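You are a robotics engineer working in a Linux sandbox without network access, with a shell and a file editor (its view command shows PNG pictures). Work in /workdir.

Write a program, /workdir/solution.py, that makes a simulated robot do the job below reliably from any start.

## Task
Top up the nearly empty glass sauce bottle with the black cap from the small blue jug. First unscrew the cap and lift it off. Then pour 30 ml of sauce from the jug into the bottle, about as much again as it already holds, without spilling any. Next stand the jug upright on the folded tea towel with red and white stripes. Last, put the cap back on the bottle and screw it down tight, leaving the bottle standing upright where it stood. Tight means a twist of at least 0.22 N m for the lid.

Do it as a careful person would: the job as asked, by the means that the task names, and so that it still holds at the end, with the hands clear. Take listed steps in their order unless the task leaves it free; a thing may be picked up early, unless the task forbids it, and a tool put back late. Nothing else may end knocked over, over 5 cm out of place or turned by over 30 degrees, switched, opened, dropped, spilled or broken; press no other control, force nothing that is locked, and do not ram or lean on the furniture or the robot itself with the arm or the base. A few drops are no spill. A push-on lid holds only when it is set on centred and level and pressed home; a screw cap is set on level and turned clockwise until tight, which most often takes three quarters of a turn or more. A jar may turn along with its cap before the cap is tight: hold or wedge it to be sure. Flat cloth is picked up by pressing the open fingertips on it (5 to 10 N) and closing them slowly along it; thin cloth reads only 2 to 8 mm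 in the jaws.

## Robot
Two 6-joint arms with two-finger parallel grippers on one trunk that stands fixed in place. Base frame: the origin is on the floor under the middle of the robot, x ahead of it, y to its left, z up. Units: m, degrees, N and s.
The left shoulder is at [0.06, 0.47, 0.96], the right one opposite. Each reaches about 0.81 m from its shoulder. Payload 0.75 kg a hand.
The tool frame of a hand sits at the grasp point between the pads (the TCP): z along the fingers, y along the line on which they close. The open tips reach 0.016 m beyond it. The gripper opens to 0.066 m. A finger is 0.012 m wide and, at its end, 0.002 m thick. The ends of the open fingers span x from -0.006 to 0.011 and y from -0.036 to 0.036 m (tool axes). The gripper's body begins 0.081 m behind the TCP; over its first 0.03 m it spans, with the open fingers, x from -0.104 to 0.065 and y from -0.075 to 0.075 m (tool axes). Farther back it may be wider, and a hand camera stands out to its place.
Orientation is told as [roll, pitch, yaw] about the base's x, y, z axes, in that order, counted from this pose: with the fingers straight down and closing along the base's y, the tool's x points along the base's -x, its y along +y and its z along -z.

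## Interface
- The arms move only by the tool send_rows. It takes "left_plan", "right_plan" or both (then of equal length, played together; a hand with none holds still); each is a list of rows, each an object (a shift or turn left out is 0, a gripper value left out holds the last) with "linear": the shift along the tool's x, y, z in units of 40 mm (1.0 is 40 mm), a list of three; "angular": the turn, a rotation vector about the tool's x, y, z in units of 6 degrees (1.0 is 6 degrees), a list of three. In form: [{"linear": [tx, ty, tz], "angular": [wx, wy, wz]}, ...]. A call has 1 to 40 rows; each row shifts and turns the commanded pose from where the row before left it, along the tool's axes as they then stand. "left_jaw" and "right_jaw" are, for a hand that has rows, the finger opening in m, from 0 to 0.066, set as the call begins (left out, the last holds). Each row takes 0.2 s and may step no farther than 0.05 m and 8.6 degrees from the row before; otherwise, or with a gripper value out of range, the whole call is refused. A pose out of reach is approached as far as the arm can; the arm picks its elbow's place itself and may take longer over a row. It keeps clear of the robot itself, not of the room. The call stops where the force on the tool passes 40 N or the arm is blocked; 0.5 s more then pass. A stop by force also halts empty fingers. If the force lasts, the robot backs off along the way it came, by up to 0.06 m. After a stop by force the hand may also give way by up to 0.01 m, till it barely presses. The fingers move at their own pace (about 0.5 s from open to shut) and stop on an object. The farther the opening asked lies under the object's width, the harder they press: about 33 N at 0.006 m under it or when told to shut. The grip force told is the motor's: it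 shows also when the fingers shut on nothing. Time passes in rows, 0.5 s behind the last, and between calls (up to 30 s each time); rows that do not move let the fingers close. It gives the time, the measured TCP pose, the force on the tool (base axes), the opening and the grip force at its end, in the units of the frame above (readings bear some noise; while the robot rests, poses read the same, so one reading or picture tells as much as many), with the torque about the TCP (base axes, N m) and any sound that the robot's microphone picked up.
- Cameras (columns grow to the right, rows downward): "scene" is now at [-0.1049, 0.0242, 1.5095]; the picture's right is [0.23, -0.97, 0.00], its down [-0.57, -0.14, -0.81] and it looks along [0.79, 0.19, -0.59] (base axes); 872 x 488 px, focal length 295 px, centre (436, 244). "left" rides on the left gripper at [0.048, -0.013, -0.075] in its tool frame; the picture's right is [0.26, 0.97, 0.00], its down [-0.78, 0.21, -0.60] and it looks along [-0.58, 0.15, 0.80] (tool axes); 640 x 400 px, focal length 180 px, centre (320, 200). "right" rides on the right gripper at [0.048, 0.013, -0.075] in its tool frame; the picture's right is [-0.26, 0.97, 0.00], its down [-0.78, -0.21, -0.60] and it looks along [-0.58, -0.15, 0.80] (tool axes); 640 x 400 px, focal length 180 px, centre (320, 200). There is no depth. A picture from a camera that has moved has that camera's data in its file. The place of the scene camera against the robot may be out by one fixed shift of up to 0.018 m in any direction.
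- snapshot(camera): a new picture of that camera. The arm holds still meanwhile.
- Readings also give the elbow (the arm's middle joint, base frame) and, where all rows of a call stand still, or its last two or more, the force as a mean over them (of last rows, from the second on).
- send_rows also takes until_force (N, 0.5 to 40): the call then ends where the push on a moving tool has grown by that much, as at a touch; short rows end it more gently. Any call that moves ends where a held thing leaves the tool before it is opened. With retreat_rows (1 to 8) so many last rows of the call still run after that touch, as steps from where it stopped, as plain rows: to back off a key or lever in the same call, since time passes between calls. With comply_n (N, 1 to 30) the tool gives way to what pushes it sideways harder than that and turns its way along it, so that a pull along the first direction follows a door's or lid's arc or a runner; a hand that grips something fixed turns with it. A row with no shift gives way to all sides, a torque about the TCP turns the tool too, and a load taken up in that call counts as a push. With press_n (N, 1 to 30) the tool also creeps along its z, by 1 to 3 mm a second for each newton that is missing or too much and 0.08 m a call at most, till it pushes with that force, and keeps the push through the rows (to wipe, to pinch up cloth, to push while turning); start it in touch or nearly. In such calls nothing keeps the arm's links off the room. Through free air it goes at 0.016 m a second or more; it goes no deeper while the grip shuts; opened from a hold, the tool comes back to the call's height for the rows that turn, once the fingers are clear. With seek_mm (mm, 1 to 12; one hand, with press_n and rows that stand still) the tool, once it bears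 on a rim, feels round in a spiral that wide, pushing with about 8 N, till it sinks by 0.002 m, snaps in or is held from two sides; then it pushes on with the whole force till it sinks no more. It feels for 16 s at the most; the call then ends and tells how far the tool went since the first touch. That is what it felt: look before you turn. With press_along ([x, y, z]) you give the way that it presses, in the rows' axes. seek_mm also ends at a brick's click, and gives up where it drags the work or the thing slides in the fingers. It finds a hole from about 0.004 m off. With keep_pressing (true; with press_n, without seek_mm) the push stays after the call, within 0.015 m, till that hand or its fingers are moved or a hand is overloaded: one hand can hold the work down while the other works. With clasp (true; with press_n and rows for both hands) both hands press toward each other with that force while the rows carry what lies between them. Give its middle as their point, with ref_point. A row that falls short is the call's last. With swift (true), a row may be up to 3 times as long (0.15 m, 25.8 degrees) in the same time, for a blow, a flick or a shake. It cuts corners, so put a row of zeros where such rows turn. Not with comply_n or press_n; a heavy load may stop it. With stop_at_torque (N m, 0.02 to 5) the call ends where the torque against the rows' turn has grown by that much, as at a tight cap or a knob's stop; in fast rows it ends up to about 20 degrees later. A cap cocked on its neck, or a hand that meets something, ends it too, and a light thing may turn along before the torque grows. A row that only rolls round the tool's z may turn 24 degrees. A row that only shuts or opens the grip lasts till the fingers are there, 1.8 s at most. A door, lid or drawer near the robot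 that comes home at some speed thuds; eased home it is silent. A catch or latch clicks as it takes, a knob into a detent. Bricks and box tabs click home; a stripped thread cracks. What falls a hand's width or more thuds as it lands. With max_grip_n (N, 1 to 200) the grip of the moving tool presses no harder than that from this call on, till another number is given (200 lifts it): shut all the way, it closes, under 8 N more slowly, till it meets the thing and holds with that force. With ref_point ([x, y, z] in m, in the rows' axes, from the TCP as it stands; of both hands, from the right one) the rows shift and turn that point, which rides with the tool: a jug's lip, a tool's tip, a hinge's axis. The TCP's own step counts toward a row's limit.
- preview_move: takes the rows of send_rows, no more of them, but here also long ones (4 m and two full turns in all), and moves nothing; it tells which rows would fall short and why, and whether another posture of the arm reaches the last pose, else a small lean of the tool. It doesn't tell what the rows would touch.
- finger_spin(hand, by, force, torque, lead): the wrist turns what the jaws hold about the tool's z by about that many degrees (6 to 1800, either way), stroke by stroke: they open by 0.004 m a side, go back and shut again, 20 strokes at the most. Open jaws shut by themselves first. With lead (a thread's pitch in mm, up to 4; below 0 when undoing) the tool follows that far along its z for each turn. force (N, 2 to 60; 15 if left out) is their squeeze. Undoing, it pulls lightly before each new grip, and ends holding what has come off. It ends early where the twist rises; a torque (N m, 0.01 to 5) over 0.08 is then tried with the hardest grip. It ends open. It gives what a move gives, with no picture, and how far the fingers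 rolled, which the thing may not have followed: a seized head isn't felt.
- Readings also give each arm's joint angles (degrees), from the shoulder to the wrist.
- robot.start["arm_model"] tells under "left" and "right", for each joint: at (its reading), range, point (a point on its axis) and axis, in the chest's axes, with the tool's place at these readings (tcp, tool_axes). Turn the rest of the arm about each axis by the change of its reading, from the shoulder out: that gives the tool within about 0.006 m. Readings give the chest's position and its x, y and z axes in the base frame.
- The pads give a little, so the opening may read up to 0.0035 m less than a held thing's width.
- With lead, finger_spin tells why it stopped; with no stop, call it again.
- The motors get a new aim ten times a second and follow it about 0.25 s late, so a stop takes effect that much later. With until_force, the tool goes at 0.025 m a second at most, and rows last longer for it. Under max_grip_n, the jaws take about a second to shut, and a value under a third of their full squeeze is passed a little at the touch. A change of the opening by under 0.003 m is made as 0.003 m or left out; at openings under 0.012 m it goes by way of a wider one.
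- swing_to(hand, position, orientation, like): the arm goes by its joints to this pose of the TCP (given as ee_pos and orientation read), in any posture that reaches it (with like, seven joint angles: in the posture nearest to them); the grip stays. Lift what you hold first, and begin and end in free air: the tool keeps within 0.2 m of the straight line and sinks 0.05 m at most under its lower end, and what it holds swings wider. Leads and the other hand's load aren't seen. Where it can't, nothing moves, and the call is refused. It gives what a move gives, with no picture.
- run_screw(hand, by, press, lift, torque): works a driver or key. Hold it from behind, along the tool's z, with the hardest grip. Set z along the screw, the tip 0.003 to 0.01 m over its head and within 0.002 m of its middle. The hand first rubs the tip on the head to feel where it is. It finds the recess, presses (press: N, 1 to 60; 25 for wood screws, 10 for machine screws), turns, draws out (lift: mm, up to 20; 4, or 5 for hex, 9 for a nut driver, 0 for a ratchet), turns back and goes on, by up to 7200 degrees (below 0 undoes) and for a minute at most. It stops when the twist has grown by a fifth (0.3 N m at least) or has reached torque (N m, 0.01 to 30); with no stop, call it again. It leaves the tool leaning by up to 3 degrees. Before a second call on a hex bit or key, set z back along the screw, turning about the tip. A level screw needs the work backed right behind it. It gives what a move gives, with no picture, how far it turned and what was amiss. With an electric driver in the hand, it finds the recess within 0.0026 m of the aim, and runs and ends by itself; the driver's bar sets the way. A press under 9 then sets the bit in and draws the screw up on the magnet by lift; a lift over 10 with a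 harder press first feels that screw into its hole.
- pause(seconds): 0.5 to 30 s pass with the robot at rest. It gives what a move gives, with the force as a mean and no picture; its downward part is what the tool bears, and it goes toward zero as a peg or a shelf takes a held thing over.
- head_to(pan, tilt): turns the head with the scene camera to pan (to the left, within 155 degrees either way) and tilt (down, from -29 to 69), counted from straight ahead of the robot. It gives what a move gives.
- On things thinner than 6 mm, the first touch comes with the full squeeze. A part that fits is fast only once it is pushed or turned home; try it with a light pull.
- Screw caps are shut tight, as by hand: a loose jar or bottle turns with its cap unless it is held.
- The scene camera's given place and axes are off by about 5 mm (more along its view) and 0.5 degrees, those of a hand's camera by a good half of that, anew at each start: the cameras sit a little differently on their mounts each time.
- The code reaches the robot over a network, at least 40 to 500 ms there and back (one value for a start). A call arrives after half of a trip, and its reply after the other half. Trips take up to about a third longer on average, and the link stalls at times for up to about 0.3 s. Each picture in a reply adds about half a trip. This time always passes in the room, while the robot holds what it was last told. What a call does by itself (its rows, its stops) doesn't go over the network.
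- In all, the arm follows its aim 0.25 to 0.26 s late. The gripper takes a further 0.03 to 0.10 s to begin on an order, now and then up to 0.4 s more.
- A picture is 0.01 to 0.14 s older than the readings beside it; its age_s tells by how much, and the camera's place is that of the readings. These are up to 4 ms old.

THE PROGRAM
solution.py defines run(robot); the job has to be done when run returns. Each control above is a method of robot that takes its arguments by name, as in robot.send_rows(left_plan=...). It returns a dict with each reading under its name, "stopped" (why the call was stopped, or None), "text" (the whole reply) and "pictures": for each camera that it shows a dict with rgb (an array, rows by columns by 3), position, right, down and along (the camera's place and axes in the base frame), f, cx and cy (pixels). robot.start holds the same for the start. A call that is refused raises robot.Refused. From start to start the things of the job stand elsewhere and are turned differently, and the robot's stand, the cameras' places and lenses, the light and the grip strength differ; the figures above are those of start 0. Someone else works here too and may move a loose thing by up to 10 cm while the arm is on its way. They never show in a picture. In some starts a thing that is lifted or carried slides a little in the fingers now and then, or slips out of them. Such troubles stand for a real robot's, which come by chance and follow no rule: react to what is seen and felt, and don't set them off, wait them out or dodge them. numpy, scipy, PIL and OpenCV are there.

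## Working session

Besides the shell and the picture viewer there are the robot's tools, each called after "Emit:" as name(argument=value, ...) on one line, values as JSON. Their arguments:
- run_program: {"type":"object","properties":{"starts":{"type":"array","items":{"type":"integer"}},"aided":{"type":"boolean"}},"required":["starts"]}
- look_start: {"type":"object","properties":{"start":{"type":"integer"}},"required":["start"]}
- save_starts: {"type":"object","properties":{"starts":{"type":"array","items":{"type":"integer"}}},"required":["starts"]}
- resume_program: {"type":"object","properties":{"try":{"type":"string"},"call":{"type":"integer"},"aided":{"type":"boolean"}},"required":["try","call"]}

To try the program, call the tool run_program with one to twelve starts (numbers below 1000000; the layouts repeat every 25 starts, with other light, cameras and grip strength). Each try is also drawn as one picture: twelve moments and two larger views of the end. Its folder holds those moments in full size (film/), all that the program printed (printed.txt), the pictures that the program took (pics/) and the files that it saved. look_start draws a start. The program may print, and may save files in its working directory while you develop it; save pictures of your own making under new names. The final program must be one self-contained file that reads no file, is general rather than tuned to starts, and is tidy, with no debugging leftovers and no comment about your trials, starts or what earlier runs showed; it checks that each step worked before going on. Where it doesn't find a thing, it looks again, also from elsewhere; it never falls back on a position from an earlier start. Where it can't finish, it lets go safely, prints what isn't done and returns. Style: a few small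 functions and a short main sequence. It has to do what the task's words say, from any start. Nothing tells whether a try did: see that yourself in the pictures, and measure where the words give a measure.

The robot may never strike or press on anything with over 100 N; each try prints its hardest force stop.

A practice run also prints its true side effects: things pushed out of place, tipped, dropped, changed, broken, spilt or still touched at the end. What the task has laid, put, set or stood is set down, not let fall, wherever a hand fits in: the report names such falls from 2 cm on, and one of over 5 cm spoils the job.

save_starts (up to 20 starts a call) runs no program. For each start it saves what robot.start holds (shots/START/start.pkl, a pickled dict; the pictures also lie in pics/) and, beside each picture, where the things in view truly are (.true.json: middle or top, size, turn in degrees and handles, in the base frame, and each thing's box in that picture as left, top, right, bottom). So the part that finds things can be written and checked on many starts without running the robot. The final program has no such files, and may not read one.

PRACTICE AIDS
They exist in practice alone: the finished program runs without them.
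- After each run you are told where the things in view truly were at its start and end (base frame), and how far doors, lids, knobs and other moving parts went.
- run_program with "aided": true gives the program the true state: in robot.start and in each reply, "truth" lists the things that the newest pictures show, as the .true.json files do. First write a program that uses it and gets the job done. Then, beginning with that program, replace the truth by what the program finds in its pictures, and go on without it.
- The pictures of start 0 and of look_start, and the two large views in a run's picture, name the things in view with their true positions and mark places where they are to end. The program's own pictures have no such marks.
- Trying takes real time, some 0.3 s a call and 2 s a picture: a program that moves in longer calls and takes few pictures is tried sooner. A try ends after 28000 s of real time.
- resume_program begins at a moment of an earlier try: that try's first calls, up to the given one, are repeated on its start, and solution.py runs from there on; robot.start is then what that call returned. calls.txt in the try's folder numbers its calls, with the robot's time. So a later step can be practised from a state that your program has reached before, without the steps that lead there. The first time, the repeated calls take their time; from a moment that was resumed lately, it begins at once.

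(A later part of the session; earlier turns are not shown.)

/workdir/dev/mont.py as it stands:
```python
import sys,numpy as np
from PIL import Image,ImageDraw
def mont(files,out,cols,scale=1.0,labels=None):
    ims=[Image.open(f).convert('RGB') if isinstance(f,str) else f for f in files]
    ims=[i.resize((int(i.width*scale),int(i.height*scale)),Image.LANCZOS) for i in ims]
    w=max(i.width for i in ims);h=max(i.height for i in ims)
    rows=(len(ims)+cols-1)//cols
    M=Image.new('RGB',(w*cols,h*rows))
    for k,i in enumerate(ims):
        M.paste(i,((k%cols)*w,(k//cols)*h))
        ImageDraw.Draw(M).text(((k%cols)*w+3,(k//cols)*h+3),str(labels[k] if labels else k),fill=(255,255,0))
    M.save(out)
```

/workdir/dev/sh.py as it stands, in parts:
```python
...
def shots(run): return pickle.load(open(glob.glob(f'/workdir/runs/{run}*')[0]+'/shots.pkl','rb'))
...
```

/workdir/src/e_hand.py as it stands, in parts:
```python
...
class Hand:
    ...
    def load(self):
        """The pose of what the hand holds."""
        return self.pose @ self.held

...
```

```bash
cd /workdir; cat src/f_plan.py src/g_job.py; cat dev/log.py mk.sh
```

```text
# ---------------------------------------------------------------- grips and plans

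LEFT, RIGHT = 1, -1
LIP, MOUTH = np.array([0.0385, 0, 0.1]), 0.168
HAND = np.vstack([box((-26, 27), range(-75, 76, 30), (-81, -111)), box((40, 62), (-25, 25), (-72, -92)),
                  box((-110, -70), (-21, 21), (-95, -140)), box((-35, 35), (-35, 35), (-150, -195, -240)),
                  box((-20, 20), (-50, 50), [-45])])


def upright(pose):
    """The same axis and foot, without the turn about that axis."""
    sideways = np.cross([0, 0, 1], pose[:3, 2])
    return put(turn(*sideways / (norm(sideways) + 1e-9) * lean(pose)), pose[:3, 3])


def neck_grip(heading, dip=30):
    return shift(z=0.14) @ pointing(heading, dip) @ shift(-0.003, 0, -0.008)


def body_grip(heading):
    return shift(z=0.075) @ pointing(heading, 14) @ shift(-0.003)


def collar_grip(heading, dip):
    return shift(z=0.079) @ pointing(heading, dip) @ shift(-0.003, 0, -0.004)


def handle_grip(side, share=0.36, heading=80, dip=22):
    """One finger through the jug's handle, from its right (1) or its left (-1)."""
    (point,), (along,) = handle_line([share])
    ahead = pointing(heading * side, dip)[:3, 2]
    across = np.cross(ahead, along) / norm(np.cross(ahead, along))
    pose = np.eye(4)
    pose[:3] = np.array([np.cross(across, ahead), across, ahead, point]).T
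    return pose @ shift(-0.003, 0, -0.003)


def pouring(heading, tilt, rise=0.016):
    """The jug's pose against the bottle's foot, its lip over the mouth."""
    return turn(z=heading) @ shift(-0.003, 0, MOUTH + rise) @ turn(y=tilt) @ shift(*-LIP)


def choose(what, options, margins):
    """The option that is roomiest all round; a margin of 1 is ample, one of 0 too tight."""
    best, least = None, 1.0
    for option in options:
        cost = 0
        for margin in margins(*option):
            cost += np.exp(-4 * margin)
            if cost >= least:
                break
        else:
            best, least = option, cost
    if best is None:
        raise Trouble('no room to ' + what)
    choose.last=np.round(list(margins(*best)),1)
    return best


def ease(side, *poses):
    """The margin of the joints on the way through these poses."""
    way = [pose for pair in zip(poses, poses[1:]) for pose in glide(*pair, 0.15, 30)]
    return (leeway(trace(side, [poses[0]] + way)) + 4) / 13


def approach(tool, rise=0.1):
    return tool @ shift(z=-0.1), tool, shift(z=rise) @ tool


def swept(tool):
    """Points of the hand as it comes up to a pose."""
    return np.vstack([apply(tool @ shift(z=-back), HAND) for back in (0, 0.04, 0.08)])


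def apart(points, place, radius, height):
    """How far the points stay from a round thing that stands at a place."""
    off = points - place
    return np.hypot(np.maximum(norm(off[:, :2], axis=1) - radius, 0), np.maximum(off[:, 2] - height, 0)).min()


def spots(survey, room):
    """Bare places on the counter, the roomiest first."""
    places = GRID[::4, ::4][survey.ground[::4, ::4] > room]
    return [shift(*place) for place in sorted(places, key=survey.room, reverse=True) if place[0] < 0.7 and place[1] < 0.3]


def plan_bottle_pick(survey, bottle):
    def margins(heading, dip):
        tool = upright(bottle) @ neck_grip(heading, dip)
        yield 1.5 - abs(dip - 30) / 20
        yield survey.gap(swept(tool)) / 0.05
        yield ease(LEFT, *approach(tool))

    return choose('take the bottle', product(range(-110, 41, 10), (30, 22, 38)), margins)


def plan_jug_pick(survey, jug):
    def margins(heading, dip):
        tool = jug @ collar_grip(heading, dip)
        yield (abs(wrap(2 * heading + 180)) / 2 - 35) / 25
        yield (dip - 25) / 17
        yield survey.gap(swept(tool)) / 0.05 + 0.2
        yield ease(LEFT, *approach(tool, 0.07))

    return collar_grip(*choose('take the jug', product(range(0, 360, 10), (45, 38, 31)), margins))


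def handle_margins(survey, jug, side):
    tool = jug @ handle_grip(side)
    yield survey.gap(swept(tool) + [0, 0, 0.02]) / 0.05
    yield ease(RIGHT, *approach(tool, 0.15))


def plan_jug_move(survey, tool, held):
    """Where the left hand stands the jug so that the right can take its handle."""
    def margins(spot, yaw):
        jug, side = spot @ turn(z=yaw), 1 if np.sin(np.radians(50 - yaw)) > 0 else -1
        yield (survey.room(spot[:3, 3]) - 0.03) / 0.04
        yield 0.6 + 3 * spot[1, 3]
        yield from handle_margins(survey, jug, side)
        down = jug @ inv(held)
        yield survey.gap(swept(down)) / 0.05
        yield ease(LEFT, tool, shift(z=0.07) @ down, down, down @ shift(z=-0.08))

    spot, yaw = choose('move the jug', product(spots(survey, 0.04), range(-180, 180, 15)), margins)
    return spot @ turn(z=yaw)


def plan_handle(survey, jug):
    return choose("take the jug's handle", [(1,), (-1,)], lambda side: handle_margins(survey, jug, side))[0]


def plan_stand(survey, jug, side, tool):
    """Where the right hand stands the open bottle, and from which heading."""
    corridor, towel = swept(jug @ handle_grip(side)), GRID[survey.towel].mean(0)

    def margins(spot, heading):
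        place, down = spot[:3, 3], spot @ body_grip(heading)
        yield (survey.room(place) - 0.02) / 0.04
        yield (norm(place - jug[:3, 3]) - 0.1) / 0.05
        yield apart(corridor, place, 0.024, 0.17) / 0.05
        yield (norm(place - towel) - 0.09) / 0.06
        yield min(apart(swept(down), other, 0.045, 0.12) for other in (jug[:3, 3], towel)) / 0.05
        yield survey.gap(swept(down) + [0, 0, 0.02]) / 0.05
        yield ease(RIGHT, tool, shift(z=0.2) @ down, down, down @ shift(z=-0.08))
        yield max(ease(RIGHT, *(spot @ pouring(50 - side * off, tilt) @ handle_grip(side) for tilt in (0, 75))) for off in (50, 70, 90))

    return choose('stand the bottle', product(spots(survey, 0.03), range(30, 121, 10)), margins)


def lookout(bottle, azimuth, side, eye):
    """The left tool's pose from which its camera sees the bottle and the jug's spout past the cap."""
    tool = pointing(azimuth + (180 if side > 0 else 190), 25, 100 if side > 0 else 90)
    return upright(bottle) @ put(tool, apply(turn(z=azimuth), [0.165, 0, 0.165]) - tool[:3, :3] @ eye[:3, 3])


def plan_pour(survey, bottle, side, tool, eye):
    """Which way the spout points, and from where the left hand watches."""
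    def margins(heading, aside):
        azimuth = heading + side * aside
        yield (150 - aside) / 35
        yield (aside - 40) / 35
        yield (abs(wrap(azimuth - bearing(bottle[:3, 0]))) - 60) / 60
        watch = lookout(bottle, azimuth, side, eye)
        yield ease(LEFT, watch @ shift(z=-0.05), watch)
        yield survey.gap(apply(watch, HAND)) / 0.05 + 0.2
        ways = [upright(bottle) @ pouring(heading, tilt, rise) @ handle_grip(side) for tilt, rise in ((0, 0.13), (30, 0.02), (75, 0.02))]
        yield ease(RIGHT, tool, *ways)
        yield survey.gap(apply(ways[1], HAND)) / 0.05

    heading, aside = choose('pour', product(range(-180, 180, 10), range(60, 141, 10)), margins)
    return heading, heading + side * aside


def plan_rest(survey, bottle, tool, held):
    """The jug's pose on the towel."""
    towel = GRID[survey.towel].mean(0) + [0, 0, 0.017]

    def margins(yaw):
        down = shift(*towel) @ turn(z=yaw) @ inv(held)
        yield apart(swept(down), bottle[:3, 3], 0.024, 0.17) / 0.06
        yield survey.gap(swept(down) + [0, 0, 0.02]) / 0.05
        yield ease(RIGHT, tool, shift(z=0.18) @ down, down, down @ shift(z=-0.08))

    return shift(*towel) @ turn(z=choose('stand the jug on the towel', product(range(-180, 180, 10)), margins)[0])
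# ---------------------------------------------------------------- taking and setting down

STATION, ASIDE = shift(0.3, 0.06, 1.05), shift(0.36, -0.36, 1.13) @ body_grip(50)


def scene(robot):
    return View(robot.snapshot(camera='scene')['pictures']['scene'])


def seek(view, shape):
    pose, quality = search(view, shape)
    if quality < 0.27:
        raise Trouble('a thing is not to be seen on the counter')
    return pose


def take(hand, shape, pose, grip, width, opening=OPEN, backs=(0.1, 0.05), rise=0.04):
    """Home in on a thing and shut on it; grip gives the tool's pose for a pose of the thing."""
    hand.swing(shift(z=rise) @ grip(pose) @ shift(z=-0.11), opening)
    pose = hand.find(shape, pose, 0.05, 7)
    for back in backs:
        hand.move(grip(pose) @ shift(z=-back), within=0.002)
        pose = hand.find(shape, pose, 0.008, 3)
    hand.move(grip(pose), within=0.0015, step=0.01)
    hand.held = inv(hand.pose) @ pose
    if abs(hand.grip(0) - width) > 0.004:
        raise Trouble(f'the {hand.name} hand did not get a proper hold')
    return pose


def touch_down(hand, pose):
    """Lower what the hand holds till the hand no longer follows."""
    tool = pose @ inv(hand.held)
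    hand.move(shift(z=0.04) @ tool)
    lags = []
    for height in np.arange(0.035, -0.06, -0.005):
        hand.follow(trace(hand.side, [shift(z=height) @ tool]), rest=False)
        lags.append(hand.pose[2, 3] - tool[2, 3] - height)
        if lags[-1] > min(lags) + 0.008:
            return hand.follow([hand.joints])
    raise Trouble(f'the {hand.name} hand finds nothing to set its thing on')


def let_go(hand, opening=OPEN):
    hand.grip(opening)
    hand.held = None
    hand.move(hand.pose @ shift(z=-0.07), within=0.01, step=0.012)


# ---------------------------------------------------------------- the steps of the job

def fetch_bottle(robot, left):
    """Lift the bottle by its neck; gives where it stood."""
    view = scene(robot)
    bottle = seek(view, BOTTLE)
    grip = neck_grip(*plan_bottle_pick(Survey(view), bottle))
    bottle = take(left, BOTTLE, bottle, lambda pose: upright(pose) @ grip, 0.024, backs=[0.05])
    left.carry(bottle @ shift(z=0.03), step=0.01)
    left.carry(bottle @ shift(z=0.13))
    left.check(HELD_BOTTLE)
    return bottle


def hand_over(left, right):
    """Pass the bottle to the right hand, with the label toward that hand as far as the arms allow."""
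    label = bearing(left.load[:3, 0]) - bearing(left.pose[:3, 2])
    heading = -55 + np.clip(wrap(-95 - label + 55), -30, 40)
    left.carry(STATION @ turn(z=heading + label))
    take(right, HELD_BOTTLE, left.load, lambda pose: upright(pose) @ body_grip(90), 0.045, backs=[0.06], rise=0)
    let_go(left)
    right.check(HELD_BOTTLE)
    left.swing(left.home)
    right.move(ASIDE)


def move_jug(robot, left):
    """Stand the jug where the right hand can take its handle."""
    view = scene(robot)
    seen = seek(view, JUG)
    survey = Survey(view, seen)
    grip = plan_jug_pick(survey, seen)
    spot = plan_jug_move(survey, shift(z=0.07) @ seen @ grip, inv(grip))
    jug = take(left, JUG, seen, lambda pose: pose @ grip, 0.057, backs=(0.085, 0.055))
    spot = jug @ inv(seen) @ spot
    left.carry(jug @ shift(z=0.03), step=0.01)
    left.check(JUG)
    left.carry(shift(z=0.06) @ jug)
    left.carry(shift(z=0.06) @ spot, step=0.02, angle=4)
    left.check(JUG)
    touch_down(left, spot)
    let_go(left)
    left.move(shift(z=0.08) @ left.pose)
    left.swing(left.home)


def roll(hand, by, **options):
    count = int(np.ceil(abs(by) / 10))
    hand.aim = hand.aim @ turn(z=by)
    return hand.send([{'angular': [0, 0, by / count / 6]}] * count, **options)


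TILTED = shift(0.3, 0.04, 1.05) @ turn(z=120) @ turn(y=30) @ turn(z=-120)


def cap_grip(roll):
    return shift(z=0.171) @ pointing(-60, 90, roll) @ shift(-0.001, 0, -0.0045)


def unscrew(left, right):
    right.move(STATION @ body_grip(90))
    right.carry(TILTED @ inv(upright(right.load)) @ right.load)
    right.check(bottle_shape(up=right.load[2, :3]))
    shape = bottle_shape(up=right.load[2, :3])[:3] + BOTTLE[4:]
    take(left, shape, right.load, lambda pose: upright(pose) @ cap_grip(160), 0.028, 0.048, (0.045, 0.022), 0)
    roll(left, -320)
    left.move(left.pose @ shift(z=-0.03), step=0.005)
    left.move(left.pose @ shift(z=-0.05))
    left.swing(left.home)
    right.move(STATION @ body_grip(90))
    right.move(ASIDE)
    right.check(bottle_shape(False))


def stand_bottle(robot, right):
    view = scene(robot)
    jug, survey = seek(view, JUG), Survey(view)
    side = plan_handle(Survey(view, jug), jug)
    spot, heading = plan_stand(survey, jug, side, right.pose)
    spot = spot @ turn(z=heading + bearing(right.load[:3, 0]) - bearing(right.pose[:3, 2]))
    target = spot
    right.carry(shift(z=0.2) @ target)
    for _ in range(3):
        touch_down(right, target)
        seen, quality = search(scene(robot), bottle_shape(False), spot[:3, 3])
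        print('stand', quality, ((seen - spot)[:3, 3] * 1000).round(), survey.room(seen[:3, 3]))
        if quality < 0.2 or survey.room(seen[:3, 3]) > min(0.05, survey.room(spot[:3, 3]) - 0.008) and norm((seen - spot)[:3, 3]) < 0.025:
            break
        target = shift(*(spot - seen)[:3, 3]) @ put(target, right.load[:3, 3])
        right.move(shift(z=0.04) @ right.pose)
    stood = right.load
    let_go(right)
    right.move(shift(z=0.18) @ right.pose)
    right.swing(right.home)
    return seen, stood


def pour(robot, left, right, bottle, stood):
    view = scene(robot)
    seen = seek(view, JUG)
    side = plan_handle(Survey(view, seen), seen)
    survey = Survey(view)
    heading, azimuth = plan_pour(survey, bottle, side, shift(z=0.2) @ seen @ handle_grip(side), left.eye)
    print('pour plan', side, heading, azimuth, choose.last)
    jug = take(right, JUG, seen, lambda pose: pose @ handle_grip(side), 0.009, 0.032, (0.06, 0.03))
    right.carry(jug @ shift(z=0.03), step=0.01)
    right.check(JUG, tilt=12)
    right.carry(shift(z=0.2) @ put(turn(z=bearing(jug[:3, 0])), jug[:3, 3]))
    shape = bottle_shape(False)
    left.swing(lookout(bottle, azimuth, side, left.eye) @ shift(z=-0.05))
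    mine = left.find(shape, bottle, 0.05, 7)
    left.move(lookout(mine, azimuth, side, left.eye))
    mine = left.find(shape, mine, 0.008, 3)
    base = shift(*stood[:3, 3])
    right.carry(base @ pouring(heading, 0, 0.13))
    right.carry(base @ pouring(heading, 28, 0.05))
    right.check(JUG)
    guess = shift(*(mine - base)[:3, 3]) @ right.load
    loose, tilt = 0.03, 8
    for angle, rise in [(28, 0.03), (28, 0.018)] + [(a, 0.016) for a in (32, 36, 40, 43, 46, 49, 52, 55, 58, 61, 64, 67)]:
        jug = left.find(JUG, guess, loose, tilt, tilt)
        want = upright(mine) @ pouring(heading, angle, rise)
        print('lip', angle, ((apply(inv(upright(mine) @ turn(z=heading)) @ jug, LIP) - [0, 0, MOUTH]) * 1000).round(1), spin(inv(upright(mine) @ turn(z=heading)) @ jug).round(1))
        before = right.load
        right.carry(before @ inv(jug) @ want, within=0.002, step=0.008, angle=2)
        robot.pause(seconds=1)
        guess, loose, tilt = jug @ inv(before) @ right.load, 0.004, 2
    right.carry(right.load @ shift(*LIP) @ turn(y=-40) @ shift(*-LIP))
    left.find(shape, mine, 0.004, 2)


def run(robot):
    readings = dict(robot.start)
    left, right = Hand(robot, 'left', readings), Hand(robot, 'right', readings)
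    home = fetch_bottle(robot, left)
    hand_over(left, right)
    move_jug(robot, left)
    unscrew(left, right)
    bottle, stood = stand_bottle(robot, right)
    pour(robot, left, right, bottle, stood)

# ---- development logging
import pickle, time, traceback, sys
np.set_printoptions(suppress=True, linewidth=200, precision=4)
SHOTS, LAST = [], {}
def thing(name):
    l=[x for x in LAST.get('truth',[]) if x['name']==name and x['centre'][0]<.78]
    return l[0] if l else None
def true(*names):
    return ' '.join(f"{n[:5]}{np.round(np.array(t['centre'])*1000).astype(int)}y{t.get('yaw')}t{t.get('tilt')}" for n in names or ('hot sauce bottle','cream jug','lid') for t in [thing(n)] if t)
def caller(k=2):
    f=sys._getframe(k); names=[]
    while f and f.f_code.co_name not in ('run','_run'): names.append(f.f_code.co_name); f=f.f_back
    return '/'.join(n for n in names[::-1] if n not in('find','<lambda>','<genexpr>','<listcomp>','attempt','wrapped'))
_locate=locate
def locate(view,shape,guess,*a,**k):
    T,q=_locate(view,shape,guess,*a,**k); tag=caller()
    print(f"[{LAST.get('n')}] shot {len(SHOTS)} {tag} q {q:.2f} moved",((apply(T,[0,0,.1])-apply(guess,[0,0,.1]))*1000).round(1),spin(T@inv(guess)).round(1),true() if VERBOSE else '',flush=True)
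    SHOTS.append(dict(tag=tag.split('/')[0],rgb=view.rgb.astype(np.uint8),cam=view.pose,f=view.focal,c=view.centre,clear=view.clear.astype(np.uint8),T=T,guess=guess,args=a,q=q,shape=shape,truth=LAST.get('truth'),readings={k:v for k,v in LAST.items() if k[:5] in('left_','right')}))
    return T,q
_choose=choose
def choose(what,options,margins):
    r=_choose(what,options,margins); print('plan',what,[x[:2,3] if isinstance(x,np.ndarray) else x for x in r],np.round(list(margins(*r)),1)); return r
class Spy:
    def __init__(s,r): s.r=r; s.start=r.start; s.Refused=r.Refused; LAST.update(r.start); LAST['n']=0
    def __getattr__(s,name):
        def call(**k):
            x=getattr(s.r,name)(**k); LAST['n']+=1; LAST.update({a:b for a,b in x.items() if a!='pictures'})
            extra=[l[:160] for l in x['text'].split('\n') if any(w in l.lower() for w in('sound','stopped','hear','short'))]
            if extra: print(f"[{LAST['n']}]",caller(),extra)
            return x
        return call
_grip=Hand.grip
def grip(self,opening):
    w=_grip(self,opening); print(f"[{LAST['n']}]",caller(),self.name,'grip',w,true()); return w
Hand.grip=grip
VERBOSE=False
_run=run
def run(robot):
    t0=time.time()
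    try: _run(Spy(robot))
    except Exception: traceback.print_exc(limit=-3,file=sys.stdout)
    finally:
        pickle.dump(SHOTS,open('shots.pkl','wb')); print('calls',LAST['n'],'clock',LAST['clock'],'real',round(time.time()-t0))
#!/bin/bash
cd /workdir; cat src/a_geom.py > solution.py; for f in b_vis c_fit d_scene e_hand f_plan g_job; do printf '\n\n' >> solution.py; python3 -c "print(open('src/$f.py').read().strip())" >> solution.py; done
for f in "$@"; do cat dev/$f.py >> solution.py; done; python3 -m py_compile solution.py
```

```bash
cd /workdir; cat dev/S.py dev/sh.py dev/refit.py; ls runs; cat runs/020*/printed.txt; ls runs/020*; cat dev/f3.py | head -60
```

```text
import os,json,pickle,glob
from PIL import Image,ImageDraw
for _f in ('a_geom','b_vis','c_fit','d_scene','f_plan'):
    if os.path.exists(f'/workdir/src/{_f}.py'): exec(compile(open(f'/workdir/src/{_f}.py').read(),_f,'exec'))
from mont import mont
np.set_printoptions(suppress=True,linewidth=200,precision=4)
def load(f):
    d=json.load(open(f[:-4]+'.json')); d['rgb']=np.array(Image.open(f).convert('RGB')); return d
def rpy(o,p): return shift(*p)@turn(z=o[2])@turn(y=o[1])@turn(x=o[0])@turn(y=180)
NOM={1:put(turn(-31.14,-23.99,72.45),np.array([.0482,-.0128,-.0747])),-1:put(turn(-25.67,-33.38,100.81),np.array([.0482,.0128,-.0747]))}
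def tool_of(pic,side): return View(pic).pose@inv(NOM[side])
def truth(s):
    t=json.load(open(f'/workdir/shots/{s}/pics/000_scene.true.json'))['things']; g=lambda n:[x for x in t if x['name']==n][0]
    b,j,w=g('hot sauce bottle'),g('cream jug'),g('folded tea towel')
    return dict(bottle=shift(*b['centre'][:2],.915)@turn(z=b['yaw']-90),jug=shift(*j['centre'][:2],.915)@turn(z=j['yaw']+180)@shift(.018),towel=shift(*w['centre'][:2],.932)@turn(z=w['yaw']))
def overlay(view,items,k=3,pad=25,gamma=.7,flip=False,size=None):
    U=[view.project(apply(T,outline(view,part,T,2.5)[0])) for sh,T in items for part in sh]; A=np.vstack(U)
    h,w=view.rgb.shape[:2]; lo=np.clip(A.min(0)-pad,0,[w-20,h-20]).astype(int); hi=np.clip(A.max(0)+pad,20,[w,h]).astype(int)
    if size: k=min(size[0]/(hi-lo)[0],size[1]/(hi-lo)[1])
    im=Image.fromarray((255*(view.rgb/255)**gamma*(.75+.25*view.clear[...,None])).astype(np.uint8)).crop((*lo,*hi)).resize(tuple(((hi-lo)*k).astype(int)),Image.BICUBIC); d=ImageDraw.Draw(im)
    for i,u in enumerate(U):
        for x,y in (u-lo)*k: d.rectangle([x-.6,y-.6,x+.4,y+.4],fill=[(0,255,0),(255,0,255),(0,255,255),(255,255,0)][i%4])
    return im.rotate(180) if flip else im
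from S import *
import sys
def shots(run): return pickle.load(open(glob.glob(f'/workdir/runs/{run}*')[0]+'/shots.pkl','rb'))
def view_of(s):
    c=s['cam']; v=View(dict(rgb=s['rgb'],f=s['f'],cx=s['c'][0],cy=s['c'][1],right=c[:3,0],down=c[:3,1],along=c[:3,2],position=c[:3,3])); v.clear=s['clear'].astype(np.float32); return v
if __name__=='__main__':
    S_=shots(sys.argv[1]); idx=eval(sys.argv[2]) if len(sys.argv)>2 else range(len(S_)); cols=int(sys.argv[3]) if len(sys.argv)>3 else 5; pad=int(sys.argv[4]) if len(sys.argv)>4 else 15
    mont([overlay(view_of(S_[i]),[(S_[i]['shape'],S_[i]['T'])],flip=True,size=(1500//cols,1500//cols*3//4),pad=pad) for i in idx],'/tmp/a.png',cols,labels=[f"{i} {S_[i]['tag']} {S_[i]['q']:.2f}" for i in idx])
from sh import *
S_=shots(sys.argv[1]); ims=[]
for i in eval(sys.argv[2]):
    s=S_[i]; v=view_of(s); sh=eval(sys.argv[3]) if sys.argv[3] else s['shape']; g=eval(sys.argv[5]) if len(sys.argv)>5 else s['guess']; T,q=locate(v,sh,g,*(eval(sys.argv[4]) if len(sys.argv)>4 and sys.argv[4] else s['args']))
    print(i,round(q,2),fit.met,apply(T,[0,0,.14]),spin(upright(T)),bearing(T[:3,0])); ims.append(overlay(v,[(sh,T)],flip=True,size=(380,480),pad=15))
mont(ims,'/tmp/a.png',4)
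003_start3
004_start7
005_start19
005_start28
005_start3
006_start28
006_start3
007_start28
007_start3
008_start0
008_start6
009_start32
009_start7
010_start0
010_start3
010_start7
011_start0
012_start0
012_start7
013_start0
013_start7
014_start12
014_start15
015_start12
016_start12
017_start12
018_start12
019_start12
020_start0
plan take the bottle [10, 22] [1.1 0.5 1. ]
[3] shot 0 fetch_bottle/take q 0.43 moved [  6.9 -13.6   6.9] [-1.3  9.2 14.9] 
[8] shot 1 fetch_bottle/take q 0.28 moved [ 1.6  0.8 -1.2] [-1.4 -0.5  5.6] 
[13] fetch_bottle/take left grip 0.0236 hot s[543  93 999]y124.0t0 cream[482 187 965]y180.0t0 lid[ 544   94 1079]y124.0t0
Traceback (most recent call last):
  File "solution.py", line 849, in fetch_bottle
    left.carry(bottle @ shift(z=0.13))
    ~~~~~~~~~~^^^^^^^^^^^^^^^^^^^^^^^^
  File "solution.py", line 601, in carry
    self.move(pose @ inv(self.held), **how)
    ~~~~~~~~~^^^^^^^^^^^^^^^^^^^^^^^^^^^^^^
  File "solution.py", line 559, in move
    raise Trouble(f'the {self.name} arm cannot go that way')
<run_path>.Trouble: the left arm cannot go that way
calls 14 clock 39.4 real 61
calls.txt
film
film.png
pics
printed.txt
shots.pkl
solution.py

def rel(R_,tag=''):
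    b,l=thing(R_,'hot sauce bottle'),thing(R_,'lid')
    if b and l: print(tag,'d',round(norm(np.subtract(l['centre'],b['centre']))*1000,1),'yaw',wrap(l['yaw']-b['yaw']),'byaw',b['yaw'],'tilts',b['tilt'],l['tilt'],b['centre'],'w',R_['left_grip_width'],[x[:150] for x in heard(R_) if 'sound' in x or 'stopped' in x or 'hear' in x],end=' ')
def roll(hand,by,per=10,**kw):
    n=int(np.ceil(abs(by)/per)); hand.aim=hand.aim@turn(z=by); return hand.send([{'angular':[0,0,by/n/6]}]*n,**kw)
def mk(robot,name,R_):
    h=Hand.__new__(Hand); h.robot,h.name,h.readings,h.side=robot,name,R_,1 if name=='left' else -1; h.bias=-SAG; h.aim=forward(h.side,h.joints-SAG); return h
def run(robot):
    R_=dict(robot.start); L,R=mk(robot,'left',R_),mk(robot,'right',R_)
    R0=R.pose; top=L.pose@shift(-.004,0,.028)
    P=top@shift(OFF[0],OFF[1],0)@shift(z=.012)@turn(OFF[2],OFF[3],0)@shift(z=-.012)
    def rep(tag): rel(R_,tag); print('L',(inv(P)@L.pose)[:3,3].round(4)*1000,L.joints[5].round(0),'R',((R.pose-R0)[:3,3]@P[:3,:3]).round(4)*1000,'Mz',round(np.dot(R_['left_moment'],P[:3,2]),2),'Fz',round(np.dot(R_['left_ft_force'],P[:3,2]),1))
    L.move(P@shift(z=-.018),.001); rep('over')
    L.follow(trace(1,glide(L.pose,P@shift(z=-.002),.003)),rest=False); rep('down')
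    L.send([{}]*8,press_n=5); rep('press'); print(heard(R_))
    for k in range(8):
        s=roll(L,40,5,press_n=5,stop_at_torque=.3); rep('roll')
        if s: break
    R.look=lambda:robot.snapshot(camera='right'); R.look()
    for k in range(2):
        s=roll(L,10,2,stop_at_torque=.5); rep('more')
```

```bash
cd /workdir; cat dev/f5.py dev/f7.py; cat start0/pics/000_left.json; cat shots/0/pics/*scene*.true.json | head -80
```

```text
def axis_frame(pose):
    """The same axis and foot, without the turn about that axis."""
    sideways = np.cross([0, 0, 1], pose[:3, 2])
    return put(turn(*sideways / (norm(sideways) + 1e-9) * lean(pose)), pose[:3, 3])
NECK=lambda h,d:shift(z=.14)@pointing(h,d)@shift(-.003,0,-.008)
BODY=lambda h,d:shift(z=.076)@pointing(h,d)@shift(0,0,.02)
SHOTS=[]
def sight(hand,shape,guess,loose,tilt,twist,tag=''):
    v=hand.look(); T,q=locate(v,shape,guess,loose,tilt,twist)
    print(tag,hand.name,'q',round(q,2),'moved',((apply(T,[0,0,.15])-apply(guess,[0,0,.15]))*1000).round(1),spin(T@inv(guess)).round(1))
    SHOTS.append(dict(tag=tag,name=hand.name,rgb=v.rgb.astype(np.uint8),cam=v.pose,f=v.focal,c=v.centre,tool=hand.pose,opening=hand.opening,T=T,q=q,shape=shape,truth=hand.readings.get('truth'))); pickle.dump(SHOTS,open('shots.pkl','wb'))
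    return T
def rel(R_):
    b,l=thing(R_,'hot sauce bottle'),thing(R_,'lid')
    if b and l: print('   lid-bottle',round(norm(np.subtract(l['centre'],b['centre']))*1000,1),'yaw',wrap(l['yaw']-b['yaw']),'tilts',b['tilt'],l['tilt'],b['centre'],'F',R_['left_ft_force'],R_['right_ft_force'],'M',R_['left_moment'],R_['left_grip_width'],[x for x in heard(R_) if 'sound' in x or 'stopped' in x])
def roll(hand,by,**kw):
    n=int(np.ceil(abs(by)/10)); hand.aim=hand.aim@turn(z=by); return hand.send([{'angular':[0,0,by/n/6]}]*n,**kw)
def run(robot):
    R_=dict(robot.start); L,R=Hand(robot,'left',R_),Hand(robot,'right',R_)
    t=thing(R_,'hot sauce bottle'); B=shift(*t['centre'][:2],.915)@turn(z=t['yaw']-90)
    g=NECK(bearing(B[:3,3]-shoulder(1)),30)
    L.swing(axis_frame(B)@g@shift(z=-.12))
    for back,lo,ti in ((.11,.04,6),(.05,.01,3)):
        L.move(axis_frame(B)@g@shift(z=-back)); B=sight(L,BOTTLE,B,lo,ti,20,'pick')
    L.move(axis_frame(B)@g,.0015,step=.01); print('grip',L.grip(0))
    H=inv(L.pose)@B
    L.move(shift(z=.12)@L.pose)
    L.move(shift(.30,.06,1.05)@NECK(-65,30)); B=L.pose@H
    g=BODY(92,8); R.swing(axis_frame(B)@g@shift(z=-.16))
    for back,lo,ti in ((.14,.05,8),(.07,.01,3)):
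        R.move(axis_frame(B)@g@shift(z=-back)); B=sight(R,BOTTLE,B,lo,ti,20,'take')
    R.move(axis_frame(B)@g,.0015,step=.01); print('grip',R.grip(0))
    L.grip(OPEN); L.move(L.pose@shift(z=-.09)); B=sight(R,BOTTLE,B,.006,4,10,'held'); H=inv(R.pose)@B; print('H',pr(H))
    S=shift(.30,.04,1.05)@turn(z=120)@turn(y=30)@turn(z=-120)
    g=shift(z=.171)@pointing(-60,90,160)@shift(-.001,0,-.0045)
    L.swing(S@g@shift(z=-.09),jaw=.048); R.move(S@inv(axis_frame(B))@R.pose); B=sight(R,BOTTLE,R.pose@H,.004,3,10,'tilted'); print('H',pr(inv(R.pose)@B))
    for back,lo,ti in ((.09,.05,8),(.045,.01,3),(.022,.005,2)):
        L.move(axis_frame(B)@g@shift(z=-back)); B=sight(L,BOTTLE,B,lo,ti,20,'cap')
    L.move(axis_frame(B)@g,.001,step=.01); B=sight(L,BOTTLE,B,.004,2,10,'at'); print('cap in tool',pr(inv(L.pose)@B@shift(z=.171)),L.joints.round(0))
    print('grip',L.grip(0)); rel(R_); L0,R0=L.pose,R.pose
    print(roll(L,-320),L.joints.round(0),pr(inv(L0)@L.pose)[:20],pr(inv(R0)@R.pose)); rel(R_)
    L1=L.pose; R1=R.pose; roll(L,10); L.look()
    L.move(L.pose@shift(z=-.025),within=.001); rel(R_); R.look(); L.look()
    ax=L1[:3,:3]; y=R1[:3,1]; x=y-ax[:,2]*(y@ax[:,2]); x/=norm(x); M0=np.eye(4); M0[:3,0]=x; M0[:3,2]=-ax[:,2]; M0[:3,1]=np.cross(M0[:3,2],x); M0[:3,3]=apply(L1,[0,0,.0205-.0095])
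    def d():
        b,l=thing(R_,'hot sauce bottle'),thing(R_,'lid'); v=np.subtract(l['centre'],b['centre'])@M0[:3,:3]*1000; return f"({v[0]:.0f},{v[1]:.0f},{v[2]:.0f})t{b['tilt']},{l['tilt']}"
    C=inv(M0@shift(z=-.0095))@L1@turn(z=10)
    def go(*keys,rest=False):
        P=[L.pose]+[M@shift(dx/1000,0,h/1000)@turn(y=a)@C for dx,h,a in keys]
        L.follow(trace(1,[p for a,b in zip(P,P[1:]) for p in glide(a,b,.002,1.5)]),rest=rest); return d()
    Mb=M0
    for ox,oy,oz,al in ((0,0,0,12),(0,3,0,12),(0,-3,0,12),(3,0,0,12),(-3,0,0,12),(2,2,3,12),(-2,-2,-3,12),(0,4,0,18),(0,-4,0,18),(3,3,0,18),(-3,-3,0,18)):
        M=Mb@shift(ox/1000,oy/1000,oz/1000); R.move(R1,.001)
        L.move(M@shift(.004,0,.015)@turn(y=al)@C,.001); out=[(ox,oy,oz,al),d()]
        out+=['down',go((4,-4,al)),'slide',go((-4,-7,al)),'level',go((-3,-13,0),(0,-14,0))]
        print(*out,flush=True)
        b,l=thing(R_,'hot sauce bottle'),thing(R_,'lid')
        if norm(np.subtract(l['centre'],b['centre']))<.086: Mb=put(Mb,apply(L.pose,[0,0,.011])-(R.pose-R1)[:3,3])
        L.follow(trace(1,glide(L.pose,L.pose@shift(z=-.028),.005)))

def rel(R_,tag=''):
    b,l=thing(R_,'hot sauce bottle'),thing(R_,'lid')
    if b and l: print(tag,'d',round(norm(np.subtract(l['centre'],b['centre']))*1000,1),'yaw',wrap(l['yaw']-b['yaw']),'byaw',b['yaw'],'tilts',b['tilt'],l['tilt'],b['centre'],'w',R_['left_grip_width'],[x[:150] for x in heard(R_) if 'sound' in x or 'stopped' in x or 'hear' in x],end=' ')
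def roll(hand,by,per=10,**kw):
    n=int(np.ceil(abs(by)/per)); hand.aim=hand.aim@turn(z=by); return hand.send([{'angular':[0,0,by/n/6]}]*n,**kw)
def mk(robot,name,R_):
    h=Hand.__new__(Hand); h.robot,h.name,h.readings,h.side=robot,name,R_,1 if name=='left' else -1; h.bias=-SAG; h.aim=forward(h.side,h.joints-SAG); return h
def run(robot):
    R_=dict(robot.start); L,R=mk(robot,'left',R_),mk(robot,'right',R_)
    L1=L.pose; R1=R.pose
    L.move(L1@shift(z=-.025),.001); roll(L,20)
    up=-L1[:3,2]; x=np.array([0,0,-1.]); x=x-up*(x@up); x/=norm(x); M0=np.eye(4); M0[:3,:3]=np.array([x,np.cross(up,x),up]).T; M0[:3,3]=apply(L1,[0,0,.0205-.0095])
    C=inv(M0@shift(z=-.0095))@L1@turn(z=20)
    def d():
        b,l=thing(R_,'hot sauce bottle'),thing(R_,'lid'); v=np.subtract(l['centre'],b['centre'])@M0[:3,:3]*1000
        r=(inv(R.pose@inv(R1)@M0)@L.pose@inv(C))[:3,3]*1000
        return f"({v[0]:.0f},{v[1]:.0f},{v[2]:.0f})t{b['tilt']},{l['tilt']} r({r[0]:.0f},{r[1]:.0f},{r[2]:.1f})"
    def go(*keys,rest=False):
        P=[L.pose]+[M@shift(dx/1000,0,h/1000)@turn(y=a)@C for dx,h,a in keys]
        L.follow(trace(1,[p for a,b in zip(P,P[1:]) for p in glide(a,b,.002,2)]),rest=rest); return d()
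    Mb=M0
    for ox,oy,al in TRIALS:
        R.move(R1,.002); M=Mb@shift(ox/1000,oy/1000,0)
        L.move(M@shift(.005,0,.012)@turn(y=al)@C,.001); out=[(ox,oy,al),d()]
        out+=['down',go((5,-6,al))]; h=(inv(M)@L.pose@inv(C))[2,3]*1000
        out+=['up',go((5,h+2,al)),'slide',go((-6,h+1.5,al)),'level',go((-5,h-4,0)),'press',go((-1,h-10,0))]
        print(*out,flush=True)
        b,l=thing(R_,'hot sauce bottle'),thing(R_,'lid')
        if norm(np.subtract(l['centre'],b['centre']))<.086: Mb=put(Mb,apply(L.pose,[0,0,.011])-(R.pose-R1)[:3,3]); print('SEATED')
        L.follow(trace(1,glide(L.pose,L.pose@shift(z=-.025),.005)))
{"position": [0.2528, 0.4574, 1.2331], "right": [-0.2546, 0.967, 0.0002], "down": [0.7808, 0.2054, 0.5901], "along": [0.5706, 0.1504, -0.8074], "f": 180.2, "cx": 320.0, "cy": 200.0, "age_s": 0.026}{"time_s": 0.0, "things": [{"name": "hot sauce bottle", "centre": [0.542, 0.097, 0.999], "size": [0.048, 0.048, 0.168], "yaw": 124.0, "tilt": 0, "foot_top_z": [0.915, 1.083], "box": [455, 240, 473, 288]}, {"name": "cream jug", "centre": [0.482, 0.187, 0.965], "size": [0.115, 0.075, 0.1], "yaw": 180.0, "tilt": 0, "foot_top_z": [0.915, 1.015], "handles": [[0.429, 0.187, 0.979]], "box": [416, 252, 443, 294]}, {"name": "folded tea towel", "centre": [0.366, -0.09, 0.923], "size": [0.166, 0.216, 0.017], "yaw": 151.0, "tilt": 0, "foot_top_z": [0.915, 0.932], "box": [474, 303, 586, 400]}, {"name": "lid", "centre": [0.542, 0.097, 1.078], "size": [0.03, 0.03, 0.016], "yaw": 124.0, "tilt": 0, "foot_top_z": [1.07, 1.086], "box": [460, 232, 472, 243]}, {"name": "empty seltzer can", "centre": [0.368, 0.485, 0.976], "size": [0.066, 0.066, 0.122], "yaw": -90.0, "tilt": 0, "foot_top_z": [0.915, 1.037], "box": [288, 262, 323, 310]}, {"name": "empty seltzer can", "centre":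 [0.368, 0.4, 0.976], "size": [0.066, 0.066, 0.122], "yaw": -90.0, "tilt": 0, "foot_top_z": [0.915, 1.037], "box": [319, 267, 352, 316]}, {"name": "empty seltzer can", "centre": [0.368, 0.57, 0.976], "size": [0.066, 0.066, 0.122], "yaw": -90.0, "tilt": 0, "foot_top_z": [0.915, 1.037], "box": [259, 257, 295, 304]}, {"name": "date stamp", "centre": [0.378, 0.247, 0.954], "size": [0.062, 0.032, 0.078], "yaw": -90.0, "tilt": 0, "foot_top_z": [0.915, 0.993], "handles": [[0.378, 0.247, 0.973]], "box": [381, 290, 409, 322]}, {"name": "can crusher ram", "centre": [0.628, 0.45, 1.134], "moves": "slides", "axis": [0.0, 0.0, -1.0], "now": -0.0, "shut_open": [0.0, 0.126], "box": [338, 128, 372, 212]}, {"name": "label card", "centre": [0.538, 0.277, 0.916], "size": [0.127, 0.076, 0.002], "yaw": 0.0, "tilt": 0, "foot_top_z": [0.915, 0.917], "box": [385, 259, 419, 290]}, {"name": "can crusher lever", "centre": [0.675, 0.406, 1.301], "handles": [[0.695, 0.405, 1.414]], "moves": "turns", "axis": [0.0, -1.0, 0.0], "pivot": [0.648, 0.405, 1.143], "now": -0.0, "shut_open": [0.0, 115.0], "box": [358, 60, 376, 192]}]}
```

View /workdir/runs/020_start0/film.png

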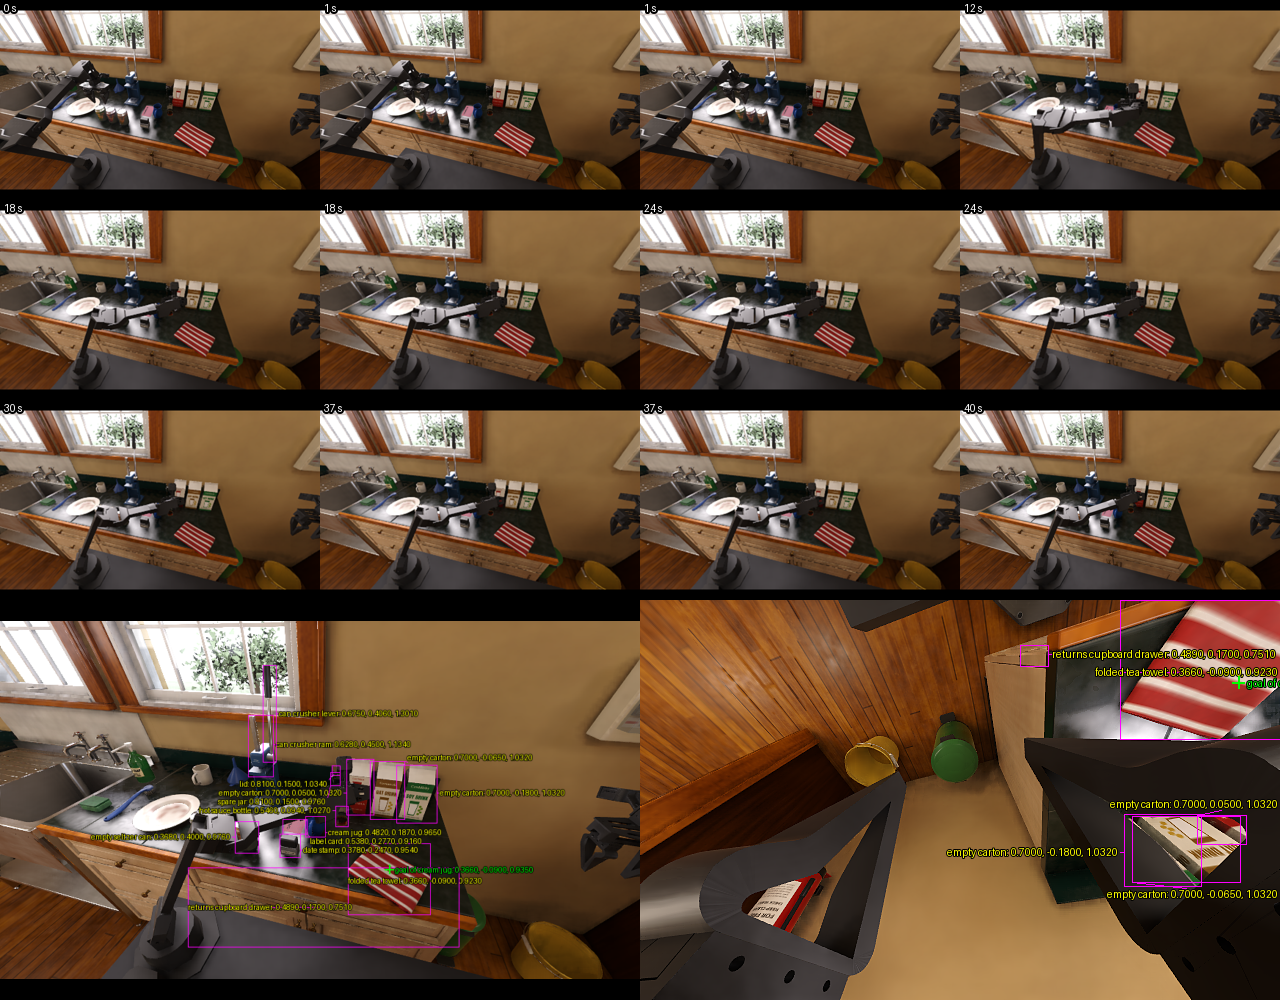

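```bash
cd /workdir; ls runs/*/shots.pkl; cd dev; python3 -c "
import pickle,glob
for f in sorted(glob.glob('../runs/*/shots.pkl')):
    S=pickle.load(open(f,'rb')); print(f,len(S),[(s['tag'],s.get('name')) for s in S][:14], list(S[0].keys()) if S else '')
"
```

```text
runs/012_start0/shots.pkl
runs/012_start7/shots.pkl
runs/013_start0/shots.pkl
runs/013_start7/shots.pkl
runs/014_start12/shots.pkl
runs/014_start15/shots.pkl
runs/017_start12/shots.pkl
runs/020_start0/shots.pkl
../runs/012_start0/shots.pkl 4 [('pick', 'left'), ('pick', 'left'), ('pick', 'left'), ('at', 'left')] ['tag', 'name', 'rgb', 'cam', 'f', 'c', 'tool', 'opening', 'T', 'q', 'truth']
../runs/012_start7/shots.pkl 4 [('pick', 'left'), ('pick', 'left'), ('pick', 'left'), ('at', 'left')] ['tag', 'name', 'rgb', 'cam', 'f', 'c', 'tool', 'opening', 'T', 'q', 'truth']
../runs/013_start0/shots.pkl 17 [('pick', 'left'), ('pick', 'left'), ('pick', 'left'), ('at', 'left'), ('lifted', 'left'), ('station', 'left'), ('take', 'right'), ('take', 'right'), ('take', 'right'), ('at', 'right'), ('held', 'right'), ('tilted', 'right'), ('cap', 'left'), ('cap', 'left')] ['tag', 'name', 'rgb', 'cam', 'f', 'c', 'tool', 'opening', 'T', 'q', 'truth']
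../runs/013_start7/shots.pkl 17 [('pick', 'left'), ('pick', 'left'), ('pick', 'left'), ('at', 'left'), ('lifted', 'left'), ('station', 'left'), ('take', 'right'), ('take', 'right'), ('take', 'right'), ('at', 'right'), ('held', 'right'), ('tilted', 'right'), ('cap', 'left'), ('cap', 'left')] ['tag', 'name', 'rgb', 'cam', 'f', 'c', 'tool', 'opening', 'T', 'q', 'truth']
../runs/014_start12/shots.pkl 12 [('pick', 'left'), ('pick', 'left'), ('take', 'right'), ('take', 'right'), ('held', 'right'), ('tilted', 'right'), ('cap', 'left'), ('cap', 'left'), ('cap', 'left'), ('at', 'left'), ('open', 'left'), ('open', 'right')] ['tag', 'name', 'rgb', 'cam', 'f', 'c', 'tool', 'opening', 'T', 'q', 'shape', 'truth']
../runs/014_start15/shots.pkl 12 [('pick', 'left'), ('pick', 'left'), ('take', 'right'), ('take', 'right'), ('held', 'right'), ('tilted', 'right'), ('cap', 'left'), ('cap', 'left'), ('cap', 'left'), ('at', 'left'), ('open', 'left'), ('open', 'right')] ['tag', 'name', 'rgb', 'cam', 'f', 'c', 'tool', 'opening', 'T', 'q', 'shape', 'truth']
../runs/017_start12/shots.pkl 10 [('pick', 'left'), ('pick', 'left'), ('take', 'right'), ('take', 'right'), ('held', 'right'), ('tilted', 'right'), ('cap', 'left'), ('cap', 'left'), ('cap', 'left'), ('at', 'left')] ['tag', 'name', 'rgb', 'cam', 'f', 'c', 'tool', 'opening', 'T', 'q', 'shape', 'truth']
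../runs/020_start0/shots.pkl 2 [('fetch_bottle', None), ('fetch_bottle', None)] ['tag', 'rgb', 'cam', 'f', 'c', 'clear', 'T', 'guess', 'args', 'q', 'shape', 'truth', 'readings']
```

```bash
cd /workdir/dev; cat mont.py; python3 -c "
from sh import *
S_=shots('020')
ims=[Image.fromarray((255*(s['rgb']/255.)**.7).astype(np.uint8)).rotate(180).crop((170,60,470,400)).resize((750,850),Image.BICUBIC) for s in S_]
mont(ims,'/tmp/a.png',2)
"
```

```text
import sys,numpy as np
from PIL import Image,ImageDraw
def mont(files,out,cols,scale=1.0,labels=None):
    ims=[Image.open(f).convert('RGB') if isinstance(f,str) else f for f in files]
    ims=[i.resize((int(i.width*scale),int(i.height*scale)),Image.LANCZOS) for i in ims]
    w=max(i.width for i in ims);h=max(i.height for i in ims)
    rows=(len(ims)+cols-1)//cols
    M=Image.new('RGB',(w*cols,h*rows))
    for k,i in enumerate(ims):
        M.paste(i,((k%cols)*w,(k//cols)*h))
        ImageDraw.Draw(M).text(((k%cols)*w+3,(k//cols)*h+3),str(labels[k] if labels else k),fill=(255,255,0))
    M.save(out)
```

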